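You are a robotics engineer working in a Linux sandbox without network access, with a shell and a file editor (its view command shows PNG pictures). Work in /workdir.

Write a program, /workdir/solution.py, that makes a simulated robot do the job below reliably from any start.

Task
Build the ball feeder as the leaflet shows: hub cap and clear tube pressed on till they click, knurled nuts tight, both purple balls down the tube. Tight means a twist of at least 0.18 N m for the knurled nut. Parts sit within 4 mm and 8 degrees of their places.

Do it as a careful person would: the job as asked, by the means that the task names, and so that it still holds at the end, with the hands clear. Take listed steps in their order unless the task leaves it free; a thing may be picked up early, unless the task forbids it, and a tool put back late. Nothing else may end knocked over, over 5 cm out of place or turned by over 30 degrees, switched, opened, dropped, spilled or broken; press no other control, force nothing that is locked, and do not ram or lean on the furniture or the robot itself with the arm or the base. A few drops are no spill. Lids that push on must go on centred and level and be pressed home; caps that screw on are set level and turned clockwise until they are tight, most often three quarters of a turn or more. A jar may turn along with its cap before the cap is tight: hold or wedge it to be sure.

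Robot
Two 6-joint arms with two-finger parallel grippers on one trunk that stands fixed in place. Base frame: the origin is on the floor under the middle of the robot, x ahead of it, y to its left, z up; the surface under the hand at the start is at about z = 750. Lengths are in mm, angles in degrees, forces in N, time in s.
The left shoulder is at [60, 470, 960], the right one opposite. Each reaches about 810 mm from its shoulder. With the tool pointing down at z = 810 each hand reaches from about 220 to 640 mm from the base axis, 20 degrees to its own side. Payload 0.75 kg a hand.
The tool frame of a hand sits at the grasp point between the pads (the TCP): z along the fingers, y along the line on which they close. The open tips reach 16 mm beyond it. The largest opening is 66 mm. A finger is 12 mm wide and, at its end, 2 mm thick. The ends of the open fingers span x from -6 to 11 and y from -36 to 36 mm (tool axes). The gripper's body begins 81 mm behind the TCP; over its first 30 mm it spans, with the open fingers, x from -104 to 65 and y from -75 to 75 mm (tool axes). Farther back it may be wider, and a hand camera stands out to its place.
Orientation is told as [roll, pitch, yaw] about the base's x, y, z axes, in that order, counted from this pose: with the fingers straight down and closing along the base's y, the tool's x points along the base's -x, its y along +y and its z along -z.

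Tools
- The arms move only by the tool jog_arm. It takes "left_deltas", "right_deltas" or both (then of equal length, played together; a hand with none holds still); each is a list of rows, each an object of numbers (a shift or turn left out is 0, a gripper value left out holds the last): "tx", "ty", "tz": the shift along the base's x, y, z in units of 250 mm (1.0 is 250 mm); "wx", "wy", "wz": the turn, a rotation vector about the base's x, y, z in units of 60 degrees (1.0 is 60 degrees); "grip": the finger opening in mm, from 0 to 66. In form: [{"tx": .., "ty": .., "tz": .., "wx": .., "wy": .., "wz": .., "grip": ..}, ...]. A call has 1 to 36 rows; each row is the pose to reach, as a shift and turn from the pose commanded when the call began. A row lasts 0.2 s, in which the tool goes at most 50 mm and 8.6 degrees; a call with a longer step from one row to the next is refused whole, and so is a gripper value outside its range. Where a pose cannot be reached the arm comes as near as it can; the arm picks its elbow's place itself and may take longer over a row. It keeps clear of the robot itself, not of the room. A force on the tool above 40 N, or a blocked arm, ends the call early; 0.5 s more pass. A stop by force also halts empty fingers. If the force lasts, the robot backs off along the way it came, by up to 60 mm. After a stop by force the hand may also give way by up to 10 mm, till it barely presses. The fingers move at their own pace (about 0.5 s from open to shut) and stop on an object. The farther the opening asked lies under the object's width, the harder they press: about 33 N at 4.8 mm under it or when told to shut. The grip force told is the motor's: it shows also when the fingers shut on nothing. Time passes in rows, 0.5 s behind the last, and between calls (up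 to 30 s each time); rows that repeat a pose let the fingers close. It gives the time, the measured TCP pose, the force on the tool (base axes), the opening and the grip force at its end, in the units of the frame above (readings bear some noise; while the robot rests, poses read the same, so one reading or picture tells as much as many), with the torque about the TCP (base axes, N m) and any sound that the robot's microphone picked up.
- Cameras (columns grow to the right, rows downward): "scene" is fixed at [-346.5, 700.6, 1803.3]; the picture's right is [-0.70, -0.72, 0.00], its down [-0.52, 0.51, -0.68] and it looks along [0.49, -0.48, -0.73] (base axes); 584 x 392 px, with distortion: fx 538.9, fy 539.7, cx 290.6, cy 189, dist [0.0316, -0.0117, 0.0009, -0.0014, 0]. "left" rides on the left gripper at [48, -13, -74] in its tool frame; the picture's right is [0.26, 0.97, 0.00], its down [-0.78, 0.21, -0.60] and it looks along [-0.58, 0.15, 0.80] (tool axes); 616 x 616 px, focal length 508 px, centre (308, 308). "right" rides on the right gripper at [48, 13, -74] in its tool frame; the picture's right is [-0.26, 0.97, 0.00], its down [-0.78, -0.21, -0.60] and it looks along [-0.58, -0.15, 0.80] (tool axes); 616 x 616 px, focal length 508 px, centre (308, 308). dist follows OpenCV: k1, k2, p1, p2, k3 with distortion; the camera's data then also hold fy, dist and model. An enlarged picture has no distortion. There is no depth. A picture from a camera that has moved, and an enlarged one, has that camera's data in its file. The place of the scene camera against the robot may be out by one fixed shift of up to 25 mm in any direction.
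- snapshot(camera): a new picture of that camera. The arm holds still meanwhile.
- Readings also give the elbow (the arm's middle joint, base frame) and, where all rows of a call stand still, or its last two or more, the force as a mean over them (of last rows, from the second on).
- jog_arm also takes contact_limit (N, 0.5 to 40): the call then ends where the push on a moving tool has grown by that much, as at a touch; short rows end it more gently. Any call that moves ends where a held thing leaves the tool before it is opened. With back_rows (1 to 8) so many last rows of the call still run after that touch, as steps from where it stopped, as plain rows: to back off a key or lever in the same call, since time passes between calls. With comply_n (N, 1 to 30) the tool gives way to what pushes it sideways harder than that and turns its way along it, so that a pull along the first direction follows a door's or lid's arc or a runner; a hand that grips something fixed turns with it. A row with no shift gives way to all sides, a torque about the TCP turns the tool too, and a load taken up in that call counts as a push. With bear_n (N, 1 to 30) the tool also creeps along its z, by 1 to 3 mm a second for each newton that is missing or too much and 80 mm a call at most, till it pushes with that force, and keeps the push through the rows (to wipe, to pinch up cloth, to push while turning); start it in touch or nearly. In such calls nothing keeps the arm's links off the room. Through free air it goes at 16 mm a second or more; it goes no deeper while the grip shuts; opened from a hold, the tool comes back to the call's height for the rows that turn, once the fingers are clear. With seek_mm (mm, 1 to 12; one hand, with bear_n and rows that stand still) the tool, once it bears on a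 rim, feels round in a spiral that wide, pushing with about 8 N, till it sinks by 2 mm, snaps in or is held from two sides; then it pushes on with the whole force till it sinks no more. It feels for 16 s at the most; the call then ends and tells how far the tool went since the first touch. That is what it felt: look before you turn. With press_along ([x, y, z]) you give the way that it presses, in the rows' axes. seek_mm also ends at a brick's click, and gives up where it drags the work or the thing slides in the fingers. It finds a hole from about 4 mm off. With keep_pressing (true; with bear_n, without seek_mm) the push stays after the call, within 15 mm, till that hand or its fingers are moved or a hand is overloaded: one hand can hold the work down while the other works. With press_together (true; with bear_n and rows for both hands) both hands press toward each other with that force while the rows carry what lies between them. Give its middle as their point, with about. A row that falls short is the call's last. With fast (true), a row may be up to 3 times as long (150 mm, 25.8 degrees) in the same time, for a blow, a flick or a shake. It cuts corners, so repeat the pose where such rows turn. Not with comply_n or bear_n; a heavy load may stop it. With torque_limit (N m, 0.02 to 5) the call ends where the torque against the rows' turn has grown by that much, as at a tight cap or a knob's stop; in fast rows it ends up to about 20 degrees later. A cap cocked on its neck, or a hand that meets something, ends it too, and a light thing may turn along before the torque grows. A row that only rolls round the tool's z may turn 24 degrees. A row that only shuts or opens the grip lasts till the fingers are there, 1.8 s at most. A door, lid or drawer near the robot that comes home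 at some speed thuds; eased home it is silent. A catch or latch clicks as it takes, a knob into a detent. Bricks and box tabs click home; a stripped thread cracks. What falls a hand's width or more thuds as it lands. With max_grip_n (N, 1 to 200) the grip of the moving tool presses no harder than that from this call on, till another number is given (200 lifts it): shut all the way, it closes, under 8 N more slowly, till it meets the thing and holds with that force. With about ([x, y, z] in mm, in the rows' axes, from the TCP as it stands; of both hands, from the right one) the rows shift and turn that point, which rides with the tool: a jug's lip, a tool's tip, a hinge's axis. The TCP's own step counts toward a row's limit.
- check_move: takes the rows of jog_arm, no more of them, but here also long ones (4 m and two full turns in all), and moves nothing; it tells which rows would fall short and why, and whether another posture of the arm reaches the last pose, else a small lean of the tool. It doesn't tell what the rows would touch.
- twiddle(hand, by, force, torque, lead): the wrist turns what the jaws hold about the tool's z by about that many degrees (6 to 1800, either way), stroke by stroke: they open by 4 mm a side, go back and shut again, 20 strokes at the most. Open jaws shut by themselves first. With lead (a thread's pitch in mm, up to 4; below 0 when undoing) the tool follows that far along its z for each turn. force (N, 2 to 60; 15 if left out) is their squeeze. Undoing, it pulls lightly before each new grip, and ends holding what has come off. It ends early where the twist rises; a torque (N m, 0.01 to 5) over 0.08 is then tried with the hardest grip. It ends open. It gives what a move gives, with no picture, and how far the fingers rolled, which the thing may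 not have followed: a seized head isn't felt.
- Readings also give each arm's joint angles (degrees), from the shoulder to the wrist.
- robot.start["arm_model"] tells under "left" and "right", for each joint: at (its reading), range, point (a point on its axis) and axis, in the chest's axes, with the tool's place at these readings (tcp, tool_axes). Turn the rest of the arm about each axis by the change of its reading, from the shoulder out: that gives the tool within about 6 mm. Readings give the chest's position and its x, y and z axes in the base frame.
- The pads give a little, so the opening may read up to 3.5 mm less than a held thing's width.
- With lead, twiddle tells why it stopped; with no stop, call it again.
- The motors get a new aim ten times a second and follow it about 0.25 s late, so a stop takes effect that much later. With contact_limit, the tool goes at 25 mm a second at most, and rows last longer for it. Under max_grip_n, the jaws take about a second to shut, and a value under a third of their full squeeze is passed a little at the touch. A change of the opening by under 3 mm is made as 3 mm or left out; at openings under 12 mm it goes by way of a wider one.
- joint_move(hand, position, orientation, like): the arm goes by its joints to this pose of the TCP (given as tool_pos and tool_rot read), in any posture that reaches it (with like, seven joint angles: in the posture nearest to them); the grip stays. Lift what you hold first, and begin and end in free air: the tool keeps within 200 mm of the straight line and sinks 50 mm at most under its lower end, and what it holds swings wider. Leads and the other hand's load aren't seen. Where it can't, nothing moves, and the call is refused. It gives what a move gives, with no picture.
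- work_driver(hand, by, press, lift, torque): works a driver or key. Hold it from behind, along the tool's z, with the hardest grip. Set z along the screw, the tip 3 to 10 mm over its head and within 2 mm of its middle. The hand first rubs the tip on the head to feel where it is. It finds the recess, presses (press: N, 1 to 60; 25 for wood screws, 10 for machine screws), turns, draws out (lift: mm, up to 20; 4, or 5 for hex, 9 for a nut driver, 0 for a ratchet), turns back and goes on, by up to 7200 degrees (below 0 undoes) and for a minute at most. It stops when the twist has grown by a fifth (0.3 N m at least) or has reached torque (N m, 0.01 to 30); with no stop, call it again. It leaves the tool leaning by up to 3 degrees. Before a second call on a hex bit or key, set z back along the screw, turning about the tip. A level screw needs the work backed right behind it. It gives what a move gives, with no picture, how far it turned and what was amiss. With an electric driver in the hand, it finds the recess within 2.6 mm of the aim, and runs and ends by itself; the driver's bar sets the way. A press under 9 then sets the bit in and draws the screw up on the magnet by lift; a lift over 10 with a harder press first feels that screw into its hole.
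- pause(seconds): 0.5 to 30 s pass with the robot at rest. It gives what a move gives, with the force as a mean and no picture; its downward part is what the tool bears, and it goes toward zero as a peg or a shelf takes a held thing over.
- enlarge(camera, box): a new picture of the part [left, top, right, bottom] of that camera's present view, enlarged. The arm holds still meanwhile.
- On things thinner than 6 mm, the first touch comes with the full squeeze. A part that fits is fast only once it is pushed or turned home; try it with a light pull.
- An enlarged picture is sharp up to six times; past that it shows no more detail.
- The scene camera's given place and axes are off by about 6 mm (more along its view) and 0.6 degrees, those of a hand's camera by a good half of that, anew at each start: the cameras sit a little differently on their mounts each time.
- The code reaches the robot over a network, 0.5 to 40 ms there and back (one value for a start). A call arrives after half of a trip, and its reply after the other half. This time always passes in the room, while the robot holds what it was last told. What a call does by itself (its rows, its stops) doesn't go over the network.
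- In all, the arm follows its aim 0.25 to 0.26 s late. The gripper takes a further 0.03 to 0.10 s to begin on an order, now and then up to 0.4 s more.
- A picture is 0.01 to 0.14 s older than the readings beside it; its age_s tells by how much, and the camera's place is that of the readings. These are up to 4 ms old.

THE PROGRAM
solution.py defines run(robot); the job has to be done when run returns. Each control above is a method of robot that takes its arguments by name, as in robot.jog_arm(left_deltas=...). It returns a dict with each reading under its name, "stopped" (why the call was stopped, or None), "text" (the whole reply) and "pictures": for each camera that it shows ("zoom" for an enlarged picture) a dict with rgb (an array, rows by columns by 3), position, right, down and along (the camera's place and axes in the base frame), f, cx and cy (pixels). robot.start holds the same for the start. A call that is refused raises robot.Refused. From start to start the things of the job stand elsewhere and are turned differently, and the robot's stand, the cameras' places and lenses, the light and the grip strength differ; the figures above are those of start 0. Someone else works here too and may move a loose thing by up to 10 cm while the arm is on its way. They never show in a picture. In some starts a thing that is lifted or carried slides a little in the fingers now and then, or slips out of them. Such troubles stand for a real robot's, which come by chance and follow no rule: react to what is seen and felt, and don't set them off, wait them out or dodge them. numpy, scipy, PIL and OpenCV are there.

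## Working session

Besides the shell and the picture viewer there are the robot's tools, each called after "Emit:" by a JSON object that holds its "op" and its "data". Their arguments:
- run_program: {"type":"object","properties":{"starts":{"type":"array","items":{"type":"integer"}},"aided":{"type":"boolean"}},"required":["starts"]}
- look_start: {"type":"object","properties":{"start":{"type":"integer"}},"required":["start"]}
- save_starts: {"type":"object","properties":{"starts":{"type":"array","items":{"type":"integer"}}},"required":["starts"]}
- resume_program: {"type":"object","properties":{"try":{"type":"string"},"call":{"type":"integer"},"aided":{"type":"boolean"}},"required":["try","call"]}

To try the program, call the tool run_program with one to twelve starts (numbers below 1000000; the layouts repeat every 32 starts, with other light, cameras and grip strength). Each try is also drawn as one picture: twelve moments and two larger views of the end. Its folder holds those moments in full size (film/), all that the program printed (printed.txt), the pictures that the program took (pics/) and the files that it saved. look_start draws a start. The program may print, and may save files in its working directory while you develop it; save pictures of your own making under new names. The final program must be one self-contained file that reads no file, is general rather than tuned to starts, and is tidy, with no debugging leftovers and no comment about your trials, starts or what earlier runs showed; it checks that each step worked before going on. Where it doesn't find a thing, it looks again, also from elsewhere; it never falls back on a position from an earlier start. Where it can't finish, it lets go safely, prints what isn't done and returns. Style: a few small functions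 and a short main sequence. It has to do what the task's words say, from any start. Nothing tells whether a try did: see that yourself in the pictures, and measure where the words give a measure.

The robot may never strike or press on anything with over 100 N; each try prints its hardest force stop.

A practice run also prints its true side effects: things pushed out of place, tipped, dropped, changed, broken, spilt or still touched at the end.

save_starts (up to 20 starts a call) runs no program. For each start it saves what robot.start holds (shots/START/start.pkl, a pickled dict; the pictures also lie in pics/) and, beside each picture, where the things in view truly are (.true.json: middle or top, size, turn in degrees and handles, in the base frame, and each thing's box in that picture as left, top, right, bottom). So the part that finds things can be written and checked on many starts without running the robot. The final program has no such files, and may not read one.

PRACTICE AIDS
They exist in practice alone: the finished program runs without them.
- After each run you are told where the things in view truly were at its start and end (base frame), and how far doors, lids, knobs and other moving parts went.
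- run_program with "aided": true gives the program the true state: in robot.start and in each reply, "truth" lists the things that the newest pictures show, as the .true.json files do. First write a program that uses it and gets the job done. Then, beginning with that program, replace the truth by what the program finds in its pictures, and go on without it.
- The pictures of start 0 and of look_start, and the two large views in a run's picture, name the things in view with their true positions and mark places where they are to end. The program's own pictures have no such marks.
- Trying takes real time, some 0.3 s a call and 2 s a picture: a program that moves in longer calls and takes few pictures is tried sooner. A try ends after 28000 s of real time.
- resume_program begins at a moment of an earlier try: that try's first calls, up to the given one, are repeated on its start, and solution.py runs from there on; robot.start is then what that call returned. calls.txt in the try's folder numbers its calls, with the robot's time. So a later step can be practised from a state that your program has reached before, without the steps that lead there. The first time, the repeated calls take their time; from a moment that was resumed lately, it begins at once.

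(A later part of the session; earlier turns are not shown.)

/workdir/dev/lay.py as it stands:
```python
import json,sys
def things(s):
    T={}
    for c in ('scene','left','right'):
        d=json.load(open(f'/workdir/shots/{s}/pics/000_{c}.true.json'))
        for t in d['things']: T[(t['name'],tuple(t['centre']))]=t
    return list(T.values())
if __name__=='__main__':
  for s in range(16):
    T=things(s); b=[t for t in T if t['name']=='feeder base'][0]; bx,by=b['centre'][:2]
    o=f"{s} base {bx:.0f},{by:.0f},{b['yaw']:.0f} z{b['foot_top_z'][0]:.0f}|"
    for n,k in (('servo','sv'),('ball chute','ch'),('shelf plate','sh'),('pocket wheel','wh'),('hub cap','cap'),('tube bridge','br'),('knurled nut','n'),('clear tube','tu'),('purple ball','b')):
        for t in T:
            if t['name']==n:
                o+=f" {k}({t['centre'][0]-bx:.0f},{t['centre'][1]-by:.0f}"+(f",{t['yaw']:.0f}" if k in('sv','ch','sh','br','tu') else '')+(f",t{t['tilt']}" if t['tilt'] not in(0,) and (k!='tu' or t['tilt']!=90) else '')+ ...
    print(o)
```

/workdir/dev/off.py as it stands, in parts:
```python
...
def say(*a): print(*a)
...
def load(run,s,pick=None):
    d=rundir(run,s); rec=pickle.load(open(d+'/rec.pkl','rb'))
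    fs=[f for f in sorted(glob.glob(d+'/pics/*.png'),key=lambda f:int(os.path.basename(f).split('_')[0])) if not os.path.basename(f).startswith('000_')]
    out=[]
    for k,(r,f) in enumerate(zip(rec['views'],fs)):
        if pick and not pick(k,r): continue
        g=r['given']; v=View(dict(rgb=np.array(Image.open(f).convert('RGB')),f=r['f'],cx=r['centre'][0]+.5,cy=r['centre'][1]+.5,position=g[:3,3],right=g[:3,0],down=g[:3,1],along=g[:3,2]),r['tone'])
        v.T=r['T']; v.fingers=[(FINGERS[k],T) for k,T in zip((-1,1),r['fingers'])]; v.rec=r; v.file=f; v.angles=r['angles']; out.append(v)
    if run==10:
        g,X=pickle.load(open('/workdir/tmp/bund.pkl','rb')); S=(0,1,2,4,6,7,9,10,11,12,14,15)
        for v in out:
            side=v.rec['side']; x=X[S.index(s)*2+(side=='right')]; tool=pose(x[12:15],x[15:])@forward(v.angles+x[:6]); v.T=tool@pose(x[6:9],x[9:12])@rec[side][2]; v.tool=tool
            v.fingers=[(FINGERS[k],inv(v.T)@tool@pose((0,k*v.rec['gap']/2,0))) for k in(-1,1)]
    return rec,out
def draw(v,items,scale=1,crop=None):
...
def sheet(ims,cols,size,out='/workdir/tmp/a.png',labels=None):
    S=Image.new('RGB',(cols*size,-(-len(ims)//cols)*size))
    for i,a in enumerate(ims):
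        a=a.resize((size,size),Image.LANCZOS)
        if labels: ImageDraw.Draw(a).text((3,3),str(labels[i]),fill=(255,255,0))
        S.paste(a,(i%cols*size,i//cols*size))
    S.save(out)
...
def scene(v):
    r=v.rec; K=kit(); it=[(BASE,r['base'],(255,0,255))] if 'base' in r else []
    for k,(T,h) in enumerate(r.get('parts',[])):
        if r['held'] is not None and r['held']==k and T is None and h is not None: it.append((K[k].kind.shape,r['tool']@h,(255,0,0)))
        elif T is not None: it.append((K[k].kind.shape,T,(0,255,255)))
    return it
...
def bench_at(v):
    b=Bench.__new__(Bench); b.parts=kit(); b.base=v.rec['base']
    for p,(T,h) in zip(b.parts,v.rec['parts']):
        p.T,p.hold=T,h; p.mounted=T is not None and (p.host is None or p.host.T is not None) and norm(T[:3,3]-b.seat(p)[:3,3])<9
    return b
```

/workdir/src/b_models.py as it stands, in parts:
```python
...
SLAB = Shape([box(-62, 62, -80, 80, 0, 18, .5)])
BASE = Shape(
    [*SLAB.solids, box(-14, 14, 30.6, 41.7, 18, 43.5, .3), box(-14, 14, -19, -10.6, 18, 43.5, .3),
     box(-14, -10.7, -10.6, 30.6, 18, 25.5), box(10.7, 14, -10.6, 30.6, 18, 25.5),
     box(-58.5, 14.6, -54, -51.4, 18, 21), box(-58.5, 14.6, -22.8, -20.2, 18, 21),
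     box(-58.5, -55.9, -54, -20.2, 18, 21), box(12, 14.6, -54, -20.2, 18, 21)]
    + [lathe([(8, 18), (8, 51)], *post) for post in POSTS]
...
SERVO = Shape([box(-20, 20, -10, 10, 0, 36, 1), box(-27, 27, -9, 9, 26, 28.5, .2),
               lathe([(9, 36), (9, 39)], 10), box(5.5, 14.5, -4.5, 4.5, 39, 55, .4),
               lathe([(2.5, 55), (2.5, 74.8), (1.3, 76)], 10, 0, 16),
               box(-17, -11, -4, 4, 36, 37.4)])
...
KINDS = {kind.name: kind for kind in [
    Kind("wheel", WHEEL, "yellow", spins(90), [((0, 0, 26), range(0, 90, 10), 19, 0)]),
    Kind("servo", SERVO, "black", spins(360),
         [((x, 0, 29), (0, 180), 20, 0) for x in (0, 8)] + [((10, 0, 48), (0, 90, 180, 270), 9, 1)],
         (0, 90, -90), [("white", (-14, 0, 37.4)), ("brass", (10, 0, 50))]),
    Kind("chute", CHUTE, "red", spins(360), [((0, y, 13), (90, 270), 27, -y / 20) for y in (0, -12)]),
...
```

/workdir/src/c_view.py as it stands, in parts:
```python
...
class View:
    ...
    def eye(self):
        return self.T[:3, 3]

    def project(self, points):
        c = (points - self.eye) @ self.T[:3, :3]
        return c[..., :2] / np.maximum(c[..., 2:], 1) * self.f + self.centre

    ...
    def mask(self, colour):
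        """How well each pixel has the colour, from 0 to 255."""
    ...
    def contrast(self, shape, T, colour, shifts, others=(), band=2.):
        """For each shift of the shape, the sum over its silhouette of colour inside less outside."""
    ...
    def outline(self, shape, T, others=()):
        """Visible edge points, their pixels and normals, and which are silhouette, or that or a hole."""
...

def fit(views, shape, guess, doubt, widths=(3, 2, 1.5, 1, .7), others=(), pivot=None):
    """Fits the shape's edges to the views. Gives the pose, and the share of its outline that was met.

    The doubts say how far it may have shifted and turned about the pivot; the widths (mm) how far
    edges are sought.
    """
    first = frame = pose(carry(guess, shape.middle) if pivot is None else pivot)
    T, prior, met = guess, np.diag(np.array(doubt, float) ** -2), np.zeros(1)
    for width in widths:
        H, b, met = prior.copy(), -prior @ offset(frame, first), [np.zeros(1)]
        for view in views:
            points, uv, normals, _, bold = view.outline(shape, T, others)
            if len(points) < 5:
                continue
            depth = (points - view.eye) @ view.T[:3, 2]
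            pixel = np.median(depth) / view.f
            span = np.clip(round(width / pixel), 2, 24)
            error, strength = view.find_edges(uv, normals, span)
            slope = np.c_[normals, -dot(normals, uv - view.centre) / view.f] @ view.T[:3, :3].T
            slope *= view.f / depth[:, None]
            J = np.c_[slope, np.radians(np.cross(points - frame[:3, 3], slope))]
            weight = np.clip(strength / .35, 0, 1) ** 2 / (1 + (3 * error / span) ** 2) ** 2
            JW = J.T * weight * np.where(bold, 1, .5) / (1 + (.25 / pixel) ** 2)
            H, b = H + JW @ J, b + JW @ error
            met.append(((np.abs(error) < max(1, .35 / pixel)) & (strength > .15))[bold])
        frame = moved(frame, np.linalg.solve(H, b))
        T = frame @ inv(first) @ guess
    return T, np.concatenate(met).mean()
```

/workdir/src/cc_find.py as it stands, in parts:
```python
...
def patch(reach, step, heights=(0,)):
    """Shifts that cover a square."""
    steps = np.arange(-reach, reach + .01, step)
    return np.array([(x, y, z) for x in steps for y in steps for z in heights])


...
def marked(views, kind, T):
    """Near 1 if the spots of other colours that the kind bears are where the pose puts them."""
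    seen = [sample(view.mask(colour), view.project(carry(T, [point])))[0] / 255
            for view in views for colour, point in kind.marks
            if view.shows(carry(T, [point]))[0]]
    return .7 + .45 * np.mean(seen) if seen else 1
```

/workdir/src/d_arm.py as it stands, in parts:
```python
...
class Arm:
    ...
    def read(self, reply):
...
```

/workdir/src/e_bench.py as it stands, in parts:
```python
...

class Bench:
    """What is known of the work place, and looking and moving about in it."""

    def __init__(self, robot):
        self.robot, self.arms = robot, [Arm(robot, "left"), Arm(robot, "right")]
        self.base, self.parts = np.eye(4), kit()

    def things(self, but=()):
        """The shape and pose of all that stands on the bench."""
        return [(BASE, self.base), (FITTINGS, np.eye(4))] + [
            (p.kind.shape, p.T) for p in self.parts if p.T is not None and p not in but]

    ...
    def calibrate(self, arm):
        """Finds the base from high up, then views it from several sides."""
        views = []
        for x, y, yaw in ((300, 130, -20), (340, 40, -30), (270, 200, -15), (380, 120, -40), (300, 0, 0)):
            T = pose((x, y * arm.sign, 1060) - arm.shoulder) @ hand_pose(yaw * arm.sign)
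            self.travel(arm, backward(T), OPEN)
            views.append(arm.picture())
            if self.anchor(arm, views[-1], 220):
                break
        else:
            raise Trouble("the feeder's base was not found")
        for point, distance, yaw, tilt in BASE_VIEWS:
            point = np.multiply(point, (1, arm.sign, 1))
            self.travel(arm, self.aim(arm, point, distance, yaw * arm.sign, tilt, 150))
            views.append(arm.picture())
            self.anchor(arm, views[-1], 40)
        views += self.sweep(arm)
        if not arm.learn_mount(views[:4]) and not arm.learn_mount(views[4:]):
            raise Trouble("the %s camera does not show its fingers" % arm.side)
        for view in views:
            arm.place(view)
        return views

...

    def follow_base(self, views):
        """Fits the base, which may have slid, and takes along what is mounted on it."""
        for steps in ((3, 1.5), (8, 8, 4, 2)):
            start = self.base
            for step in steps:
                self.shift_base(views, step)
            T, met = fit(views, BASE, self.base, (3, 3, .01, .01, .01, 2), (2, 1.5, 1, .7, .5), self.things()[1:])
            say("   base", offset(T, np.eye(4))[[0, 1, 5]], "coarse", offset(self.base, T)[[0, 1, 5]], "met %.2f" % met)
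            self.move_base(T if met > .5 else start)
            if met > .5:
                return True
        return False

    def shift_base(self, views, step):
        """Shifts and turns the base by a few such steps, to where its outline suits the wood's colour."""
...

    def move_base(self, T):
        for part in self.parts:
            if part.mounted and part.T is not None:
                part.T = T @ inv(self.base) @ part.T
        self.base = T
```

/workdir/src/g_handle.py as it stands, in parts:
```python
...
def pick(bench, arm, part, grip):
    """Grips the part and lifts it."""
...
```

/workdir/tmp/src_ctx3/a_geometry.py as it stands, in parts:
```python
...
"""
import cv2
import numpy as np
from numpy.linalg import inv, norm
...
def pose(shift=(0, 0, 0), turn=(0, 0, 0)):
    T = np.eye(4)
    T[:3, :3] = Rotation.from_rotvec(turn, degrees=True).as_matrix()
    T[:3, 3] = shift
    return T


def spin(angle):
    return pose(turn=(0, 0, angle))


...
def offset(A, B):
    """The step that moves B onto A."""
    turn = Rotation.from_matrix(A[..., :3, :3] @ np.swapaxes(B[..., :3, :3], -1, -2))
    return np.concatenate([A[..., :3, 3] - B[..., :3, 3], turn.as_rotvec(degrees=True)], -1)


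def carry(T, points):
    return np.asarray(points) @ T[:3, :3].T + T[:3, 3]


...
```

```bash
cd /workdir; export OMP_NUM_THREADS=1; python3 - <<'EOF'
exec(open('/workdir/dev/off.py').read())
rec,V=load(16,0,lambda k,r:r['n'] in (370,372)); print([v.file for v in V])
ims=[draw(v,scene(v)) for v in V]+[Image.fromarray(v.mask('wood')).convert('RGB') for v in V]
sheet(ims,2,560)
EOF
ls runs/016_start0/pics | head -40 | tr '\n' ' '
```

```text
['/workdir/runs/016_start0/pics/410_left.png', '/workdir/runs/016_start0/pics/415_left.png']
328_left.json 328_left.png 330_left.json 330_left.png 332_left.json 332_left.png 338_left.json 338_left.png 344_left.json 344_left.png 350_left.json 350_left.png 355_left.json 355_left.png 361_left.json 361_left.png 366_left.json 366_left.png 372_left.json 372_left.png 377_left.json 377_left.png 380_left.json 380_left.png 410_left.json 410_left.png 415_left.json 415_left.png 418_left.json 418_left.png 419_left.json 419_left.png 422_right.json 422_right.png 424_right.json 424_right.png 426_right.json 426_right.png 428_right.json 428_right.png 
```

View /workdir/tmp/a.png

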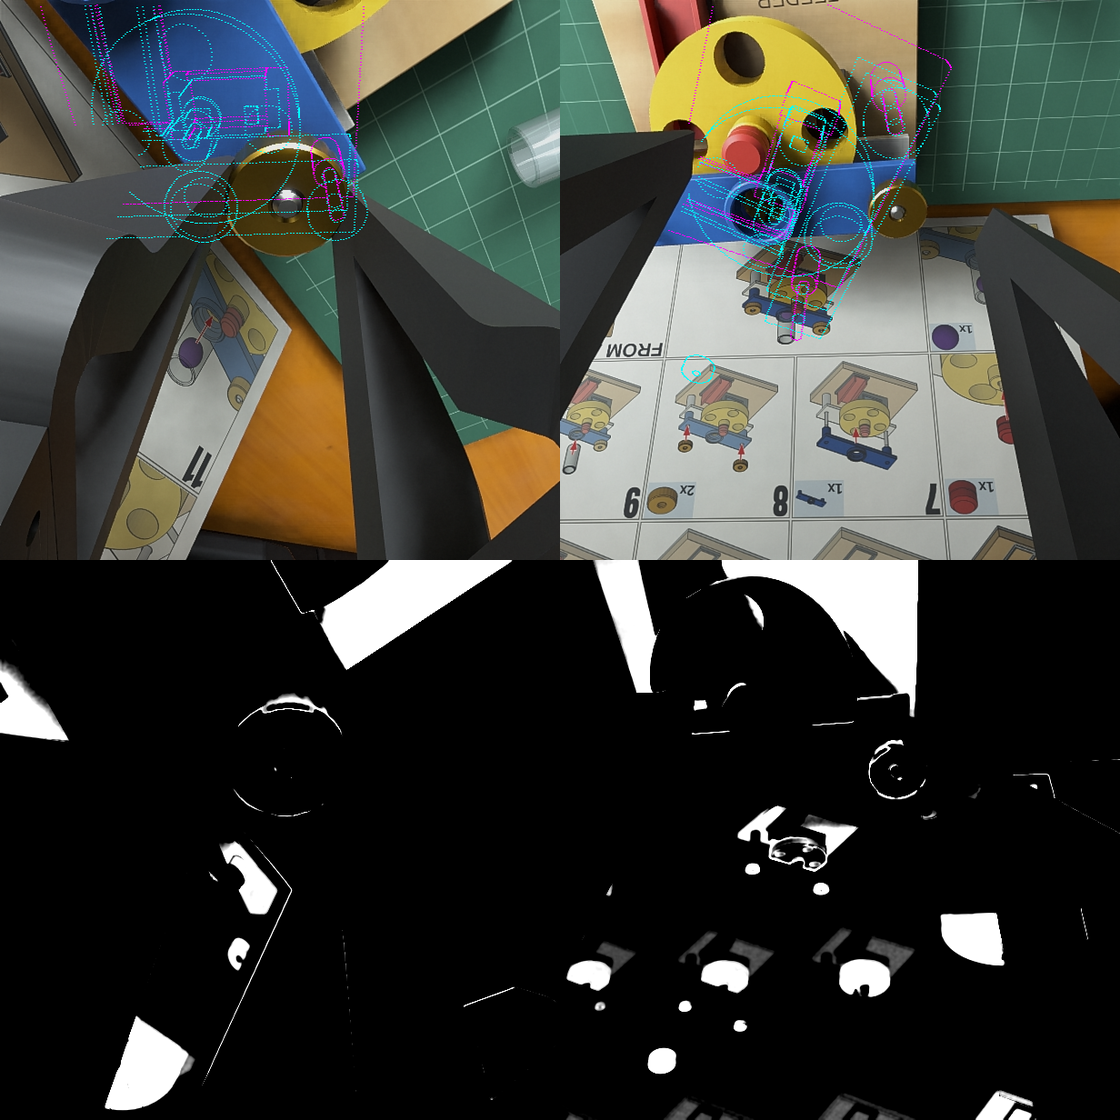

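```bash
cd /workdir; export OMP_NUM_THREADS=1; python3 - <<'EOF'
s=open('/workdir/dev/off.py').read()
s=s.replace("""    out=[]
    for k,(r,f) in enumerate(zip(rec['views'],fs)):
        if pick and not pick(k,r): continue
""","""    out=[]; i=-1
    for k,r in enumerate(rec['views']):
        i+=1
        while norm(np.array(json.load(open(fs[i][:-3]+'json'))['position'])-r['given'][:3,3])>.2: i+=1
        f=fs[i]
        if pick and not pick(k,r): continue
""")
open('/workdir/dev/off.py','w').write(s)
exec(s)
for run,pairs in ((16,[(370,372),(431,433)]),):
    for ns in pairs:
        rec,V=load(run,0,lambda k,r:r['n'] in ns); b=bench_at(V[-1]); t=time.time()
        tr=[(x['centre'],x['yaw'],x['tilt']) for c in rec['calls'] if c[0]==ns[1] for x in c[3].get('truth',[]) if 'base' in x['name']]
        print(run,ns,len(V),tr); b.follow_base(V); print('   %.1fs'%(time.time()-t))
rec,V=load(14,0,lambda k,r:r['n'] in (286,288)); b=bench_at(V[-1]); b.follow_base(V)
ims=[draw(v,[(BASE,b.base)]) for v in V]
rec,V=load(16,0,lambda k,r:r['n'] in (370,372)); b=bench_at(V[-1]); b.follow_base(V)
ims+=[draw(v,[(BASE,b.base)]) for v in V]
sheet(ims,2,616)
EOF
```

```text
16 (370, 372) 2 [([390.0, 64.0, 807.0], -88.0, 0)]
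   base [0.2  4.36 2.17] coarse [-0.39 -0.31 -1.38] met 0.90
   0.2s
16 (431, 433) 2 [([390.0, 64.0, 807.0], -88.0, 0)]
   base [0.2  4.77 2.29] coarse [-0.39  0.41  0.3 ] met 0.71
   0.2s
   base [-0.42 -0.89 -1.29] coarse [ 0.51 -0.16 -0.49] met 0.58
   base [0.2  4.36 2.17] coarse [-0.39 -0.31 -1.38] met 0.90
```

View /workdir/tmp/a.png

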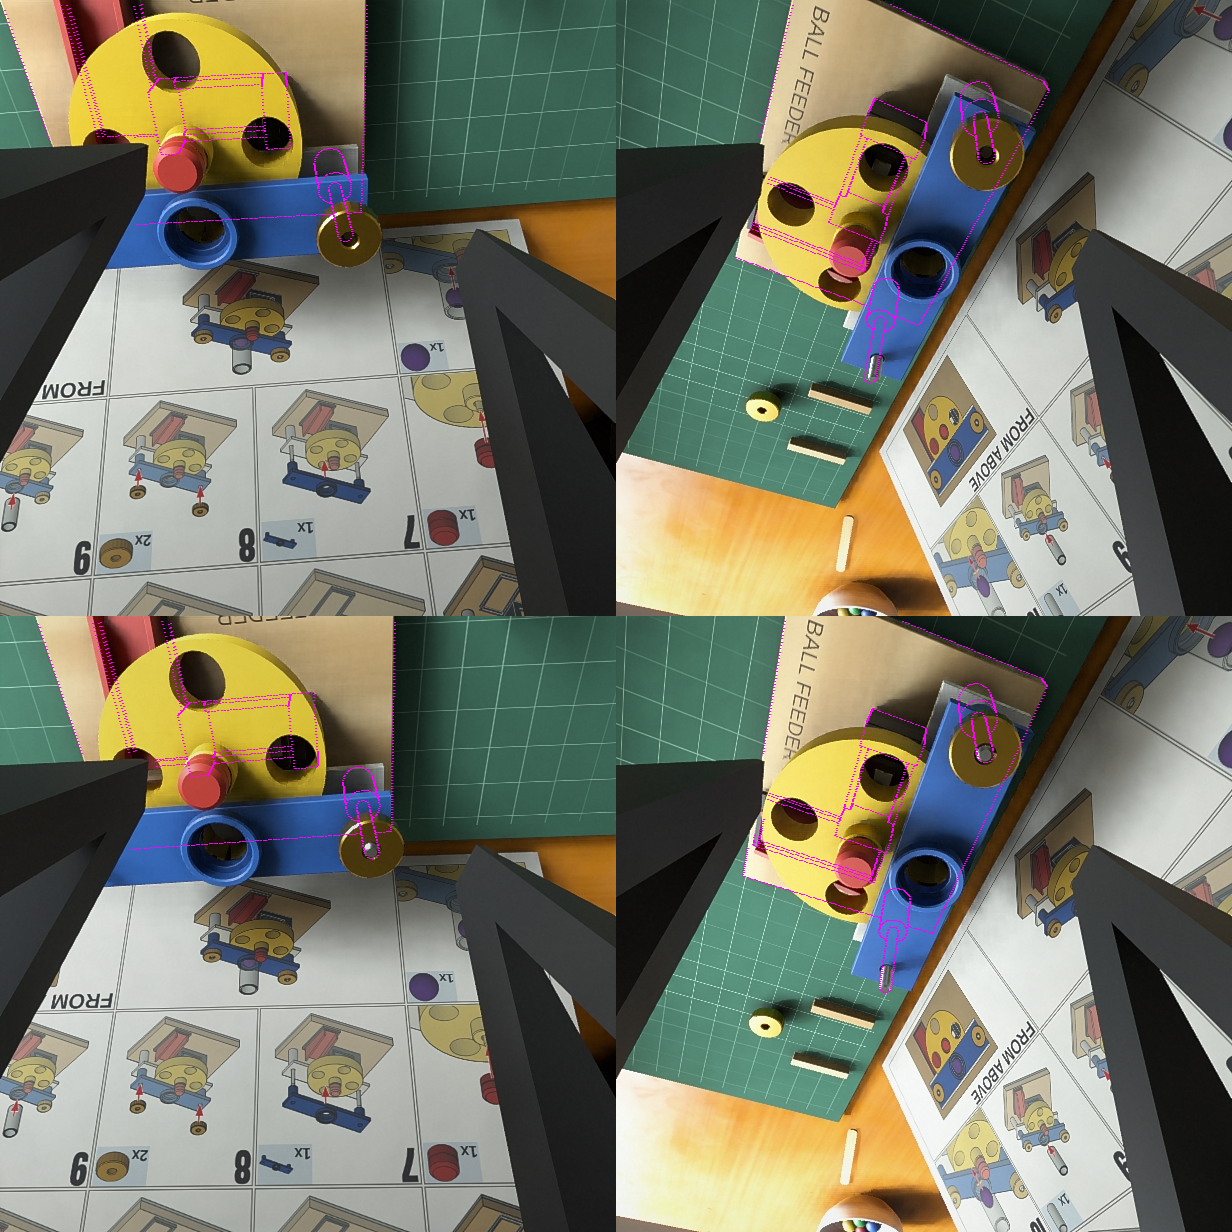

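```bash
cd /workdir; export OMP_NUM_THREADS=1; python3 - <<'EOF'
def sub(f,a,b,n=1):
    s=open(f).read(); assert s.count(a)>=1,(f,a); open(f,'w').write(s.replace(a,b) if n==0 else s.replace(a,b,n))
f='src/c_view.py'
sub(f,'''def fit(views, shape, guess, doubt, widths=(3, 2, 1.5, 1, .7), others=(), pivot=None):
    """Fits the shape's edges to the views. Gives the pose, and the share of its outline that was met.

    The doubts say how far it may have shifted and turned about the pivot; the widths (mm) how far
    edges are sought.
    """''','''def fit(views, shape, guess, doubt, widths=(3, 2, 1.5, 1, .7), others=(), pivot=None, riders=()):
    """Fits the shape's edges to the views. Gives the pose, and the share of its outline that was met.

    The doubts say how far it may have shifted and turned about the pivot; the widths (mm) how far
    edges are sought. Riders are further shapes, posed in its frame.
    """''')
sub(f,'''        for view in views:
            points, uv, normals, _, bold = view.outline(shape, T, others)
''','''        group = [(shape, T)] + [(rider, T @ U) for rider, U in riders]
        for view, k in product(views, range(len(group))):
            points, uv, normals, _, bold = view.outline(*group[k], [*others, *group[:k], *group[k + 1:]])
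''')
sub('src/a_geometry.py','import cv2\n','from itertools import product\n\nimport cv2\n')
s=open('src/e_bench.py').read()
a=s.index('    def follow_base'); b=s.index('    def move_base')
s=s[:a]+'''    def follow_base(self, views, hiding=()):
        """Finds the base, which may have slid, and takes along what is mounted on it."""
        mounted = [part for part in self.parts if part.mounted and part.T is not None]
        riders = [(part.kind.shape, inv(self.base) @ part.T) for part in mounted if part.name != "tube"]
        others, results = self.things(mounted)[1:] + list(hiding), []
        for steps in ((), (3, 1.5), (8, 4, 2), (12, 12, 8, 4, 2)):
            T = self.base
            for step in steps:
                T = shift_base(views, T, step, others, riders)
            results.append(fit(views, BASE, T, (3, 3, .01, .01, .01, 2), (4, 3, 2, 1.5, 1, .7, .5), others,
                               riders=riders))
            say("   base", offset(results[-1][0], np.eye(4))[[0, 1, 5]], "coarse", offset(T, results[-1][0])[[0, 1, 5]], "met %.2f" % results[-1][1])
            if results[-1][1] > .65:
                break
        T, met = max(results, key=lambda result: result[1])
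        if met > .5:
            self.move_base(T)
        return met > .5

'''+s[b:]
s=s.replace('''class Bench:''','''def shift_base(views, T, step, others, riders):
    """Shifts and turns the base by a few such steps, to where its outline suits the wood's colour."""
    shifts, options = patch(3 * step, step * .75), []
    for angle in np.arange(-3, 4) * step * .6:
        U = T @ spin(angle)
        hiding = others + [(shape, U @ V) for shape, V in riders]
        sums = [view.contrast(SLAB, U, "wood", shifts, hiding, step) for view in views]
        worth = sum(total for total, _ in sums) / (sum(count for _, count in sums) + 50)
        worth -= .01 * (norm(shifts, axis=1) + abs(angle)) / step
        options.append((worth.max(), pose(shifts[worth.argmax()]) @ U))
    return max(options, key=lambda option: option[0])[1]


class Bench:''')
open('src/e_bench.py','w').write(s)
exec(open('/workdir/dev/off.py').read())
for run,pairs in ((16,[(370,372),(431,433)]),(14,[(84,86),(148,150),(185,187),(256,258),(286,288),(389,391),(424,426),(536,538)])):
    for ns in pairs:
        rec,V=load(run,0,lambda k,r:r['n'] in ns); b=bench_at(V[-1]); t=time.time()
        tr=[(x['centre'],x['yaw'],x['tilt']) for c in rec['calls'] if c[0]==ns[1] for x in c[3].get('truth',[]) if 'base' in x['name']]
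        print(run,ns,len(V),tr,[p.name for p in b.parts if p.mounted]); b.follow_base(V); print('   %.1fs'%(time.time()-t))
EOF
```

```text
16 (370, 372) 2 [([390.0, 64.0, 807.0], -88.0, 0)] ['servo', 'chute', 'shelf', 'wheel', 'cap', 'bridge', 'nut']
   base [-1.16  4.54  1.01] coarse [-1.28  0.64 -1.12] met 0.41
   base [0.06 3.92 2.21] coarse [-0.25  0.14 -1.42] met 0.73
   1.4s
16 (431, 433) 2 [([390.0, 64.0, 807.0], -88.0, 0)] ['servo', 'chute', 'shelf', 'wheel', 'cap', 'bridge', 'nut', 'nut']
   base [-1.7   4.79  0.27] coarse [-0.74  0.39 -0.39] met 0.34
   base [0.16 4.31 2.36] coarse [-0.35  0.87  0.22] met 0.59
   base [0.18 4.3  2.34] coarse [ 0.38  0.88 -0.06] met 0.59
   base [0.18 4.3  2.34] coarse [ 0.38  0.88 -0.06] met 0.59
   3.0s
14 (84, 86) 2 [([390.0, 60.0, 807.0], -90.0, 0)] ['servo']
   base [ 0.17 -0.05 -0.  ] coarse [-0.02  0.23  0.03] met 0.85
   0.3s
14 (148, 150) 2 [([390.0, 60.0, 807.0], -90.0, 0)] ['servo', 'chute']
   base [0.21 0.13 0.01] coarse [-0.19 -0.08  0.01] met 0.79
   0.3s
14 (185, 187) 2 [([390.0, 60.0, 807.0], -90.0, 0)] ['servo', 'chute', 'shelf', 'wheel']
   base [-0.03  0.06  0.08] coarse [ 0.13  0.04 -0.07] met 0.87
   0.5s
14 (256, 258) 2 [([390.0, 60.0, 807.0], -90.0, 0)] ['servo', 'chute', 'shelf', 'wheel', 'cap', 'bridge']
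   base [ 0.09 -0.12  0.12] coarse [ 0.15  0.06 -0.09] met 0.56
   base [ 0.09 -0.12  0.12] coarse [ 0.15  0.06 -0.09] met 0.56
   base [ 0.09 -0.12  0.12] coarse [ 0.15  0.06 -0.09] met 0.56
   base [ 0.09 -0.12  0.12] coarse [ 0.15  0.06 -0.09] met 0.56
   2.7s
14 (286, 288) 2 [([390.0, 60.0, 807.0], -90.0, 0)] ['servo', 'chute', 'shelf', 'wheel', 'cap', 'bridge', 'nut']
   base [ 0.22 -0.49 -0.05] coarse [-0.13  0.56  0.07] met 0.81
   0.7s
14 (389, 391) 2 [([408.0, 73.0, 807.0], -100.0, 0)] ['servo', 'chute', 'shelf', 'wheel', 'cap', 'bridge', 'nut']
   base [-0.04 -0.42 -0.2 ] coarse [ 0.28 -0.02  0.09] met 0.21
   base [ 1.29 10.64  3.66] coarse [ 0.07  0.17 -0.17] met 0.22
   base [18.03 13.14 -9.87] coarse [ 0.21 -0.08  0.15] met 0.64
   base [18.03 13.14 -9.87] coarse [ 0.21 -0.08  0.15] met 0.64
   2.7s
14 (424, 426) 2 [([408.0, 73.0, 807.0], -100.0, 0)] ['servo', 'chute', 'shelf', 'wheel', 'cap', 'bridge', 'nut', 'nut']
   base [ 0.31 -0.13  0.08] coarse [-0.07 -0.3  -0.19] met 0.27
   base [13.13 12.05 -5.06] coarse [-0.52 -0.11  0.45] met 0.33
   base [17.88 13.54 -9.83] coarse [0.36 1.02 0.12] met 0.59
   base [17.88 13.54 -9.83] coarse [0.36 1.02 0.12] met 0.59
   2.8s
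14 (536, 538) 2 [([388.0, 45.0, 810.0], -72.0, 3)] ['servo', 'chute', 'shelf', 'wheel', 'cap', 'bridge', 'nut', 'nut']
   base [ 0.32 -0.44 -0.03] coarse [-0.08  0.01 -0.08] met 0.25
   base [ 2.34 -9.54  5.54] coarse [ 0.15  0.1  -0.25] met 0.28
   base [ -0.95 -16.2   19.11] coarse [-0.31 -0.74 -0.02] met 0.35
   base [ -0.95 -16.2   19.11] coarse [-0.31 -0.74 -0.02] met 0.35
   2.5s
```

```bash
cd /workdir; export OMP_NUM_THREADS=1; grep -v look runs/014_start6/log.txt | cut -c1-200 | head -20; cat dev/t5.py dev/sum5.py; python3 - <<'EOF'
exec(open('/workdir/dev/off.py').read())
rec,V=load(14,6); print([v.rec['n'] for v in V])
W=V[-2:]; T=[v.rec['parts'][0][0] for v in V if v.rec['parts'][0][0] is not None][-1]
ims=[]
for v in W:
    c=carry(T,SERVO.middle); ims.append(draw(v,[(SERVO,T)],3,(c,100))); u=v.project(c)
    ims.append(Image.fromarray(v.mask('black')).crop((u[0]-100,u[1]-100,u[0]+100,u[1]+100)).convert('RGB'))
    print(v.contrast(SERVO,T,'black',np.zeros((1,3))),fit([v],SERVO,T,(1,1,1,1,1,1))[1],marked([v],KINDS['servo'],T))
rec,V=load(14,0,lambda k,r:r['n'] in(59,61,84,86)); 
for v in V:
    T=v.rec['parts'][0][0]
    c=carry(T,SERVO.middle); ims.append(draw(v,[(SERVO,T)],3,(c,100))); u=v.project(c)
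    ims.append(Image.fromarray(v.mask('black')).crop((u[0]-100,u[1]-100,u[0]+100,u[1]+100)).convert('RGB'))
    print(v.contrast(SERVO,T,'black',np.zeros((1,3))),fit([v],SERVO,T,(1,1,1,1,1,1))[1],marked([v],KINDS['servo'],T))
sheet(ims,4,330)
EOF
```

```text
  34   43.4    base [ 0.31  0.17  0.02 -0.01  0.   -0.04] met 0.81
  34   43.4 search wheel 0.85 [ -1.1 223.1   0.7] 0 | 0.07 [ -99.3 -390.7   -8. ] 1 |
  34   43.4 search servo 0.49 [-107.8  322.2    0. ] 0 | 0.16 [ -35.6 -169.2   16.5] 90 | 0.10 [ -59.7 -366.4   -7.2] 88 |
  34   43.4 search chute 0.73 [-116.9   85.5    0.2] 1 |
  34   43.4 search shelf 0.86 [  35.  -219.9    8.4] 2 | 0.13 [  54.7 -190.2  -12.1] 0 |
  34   43.4 search bridge 0.75 [ -38.2 -219.8    0.6] 1 |
  34   43.4 search cap 0.86 [-179.7   40.9   -2.9] 32 | 0.38 [-119.7   60.6    3.5] 6 |
  34   43.4 search nut 0.87 [-37.  107.7   0.6] 3 | 0.70 [-174.1  -26.8    0.5] 3 | 0.15 [  44.5 -356.6   -9. ] 3 | 0.08 [  -5.2 -385.4   -9.9] 2 |
  34   43.4 search ball 0.95 [-141.4  154.     1.5] 1 | 0.89 [ 10.7 351.5  -6.2] 1 |
  34   43.4 search tube 0.82 [-63.6 146.7  13.1] 90 | 0.40 [ 103.8 -370.8   -1.4] 89 | 0.33 [-200.3 -331.7    0. ] 88 |
  34   43.4 ===== servo
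  39   70.1 search servo 0.31 [-108.1  322.5    0.4] 0 |
  39   70.1 Traceback (most recent call last):
  File "solution.py", line 1507, in run
    try: _run(_Spy(robot))
         ~~~~^^^^^^^^^^^^^
  File "solution.py", line 1471, in run
    mount(bench, part)
    ~~~~~^^^^^^^^^^^^^
  File "solution.py", line 1452, in mount
exec(open('/workdir/dev/off.py').read())
import lay
NAMES={'servo':'servo','chute':'ball chute','shelf':'shelf plate','wheel':'pocket wheel','cap':'hub cap','bridge':'tube bridge','nut':'knurled nut','tube':'clear tube','ball':'purple ball'}
for s in map(int,sys.argv[1:]):
    rec,V=load(10,s,lambda k,r:k<16); TT=lay.things(s); b=[t for t in TT if t['name']=='feeder base'][0]['centre']
    others=[(BASE,np.eye(4)),(FITTINGS,np.eye(4))]; ims=[]; print('start',s)
    for kind in KINDS.values():
        t0=time.time(); F=Search(V,kind,others).finds(); n=2 if kind.name in('nut','ball') else 1; o='  %-6s %.1fs '%(kind.name,time.time()-t0)
        for q,T in F[:n]:
            if T is None: continue
            m=carry(T,kind.shape.middle); tr=[(norm(np.array(t['centre'])-(b[0],b[1],757)-m),t) for t in TT if t['name']==NAMES[kind.name]]; d,t=min(tr,key=lambda x:x[0])
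            yaw=np.degrees(np.arctan2(T[1,0],T[0,0]))
            o+=' %.2f %s lean %.0f/%.0f'%(q,(m-np.array(t['centre'])+(b[0],b[1],757)).round(1),lean(T),t['tilt'])+(' dyaw %.1f'%((yaw-t['yaw']+90)%360-90) if not kind.round else '')
            others.append((kind.shape,T)); ims.append(draw(best_views(V,kind.shape,T,[],1)[0],[(kind.shape,T)],2,(m,25+kind.shape.radius*2)))
        print(o,"|",[round(float(q),2) for q,T in F[n:n+3]])
    pickle.dump(ims,open('tmp/ims%d.pkl'%s,'wb'))
import re,collections
def good(x):
    q=re.findall(r"([01]\.\d\d) \[([^]]*)\] (\d+)/(\d+)(?: (-?\d+\.\d)(?!\d))?",x)
    return bool(q) and all(float(a)>.55 and max(abs(float(t)) for t in b.split())<2 and abs(int(c)-int(d))<7 and (not e or abs((float(e)+45)%90-45)<2) for a,b,c,d,e in q)
L=open('/workdir/tmp/o1.txt').read().split('\n')+open('/workdir/tmp/o2.txt').read().split('\n'); D=collections.defaultdict(list); s=None
for l in L:
    if l.startswith('start'): s=l.split()[1]
    elif l.startswith('  ') and len(l.split())>2: D[l.split()[0]].append(s+': '+re.sub(' +',' ',' '.join(l.split()[1:]).replace('lean ','').replace('dyaw ','')))
    elif l: print(l)
for k,v in D.items(): print(k); print("  "+"; ".join(x for x in v if not good(x)).replace(" | []",""), "| good",sum(map(good,v)))
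[3, 5, 7, 9, 11, 13, 15, 17, 20, 22, 24, 26, 28, 30, 32, 34, 37, 39]
(array([46.35]), 296) 0.8783783783783784 0.9249999999999999
(array([101.53]), 304) 0.8322368421052632 1.15
(array([95.92]), 308) 0.8025889967637541 0.9726470588235294
(array([112.85]), 302) 0.8778877887788779 1.088235294117647
(array([10.71]), 330) 0.7878787878787878 0.9691176470588234
(array([0.4]), 308) 0.7752442996742671 1.15
```

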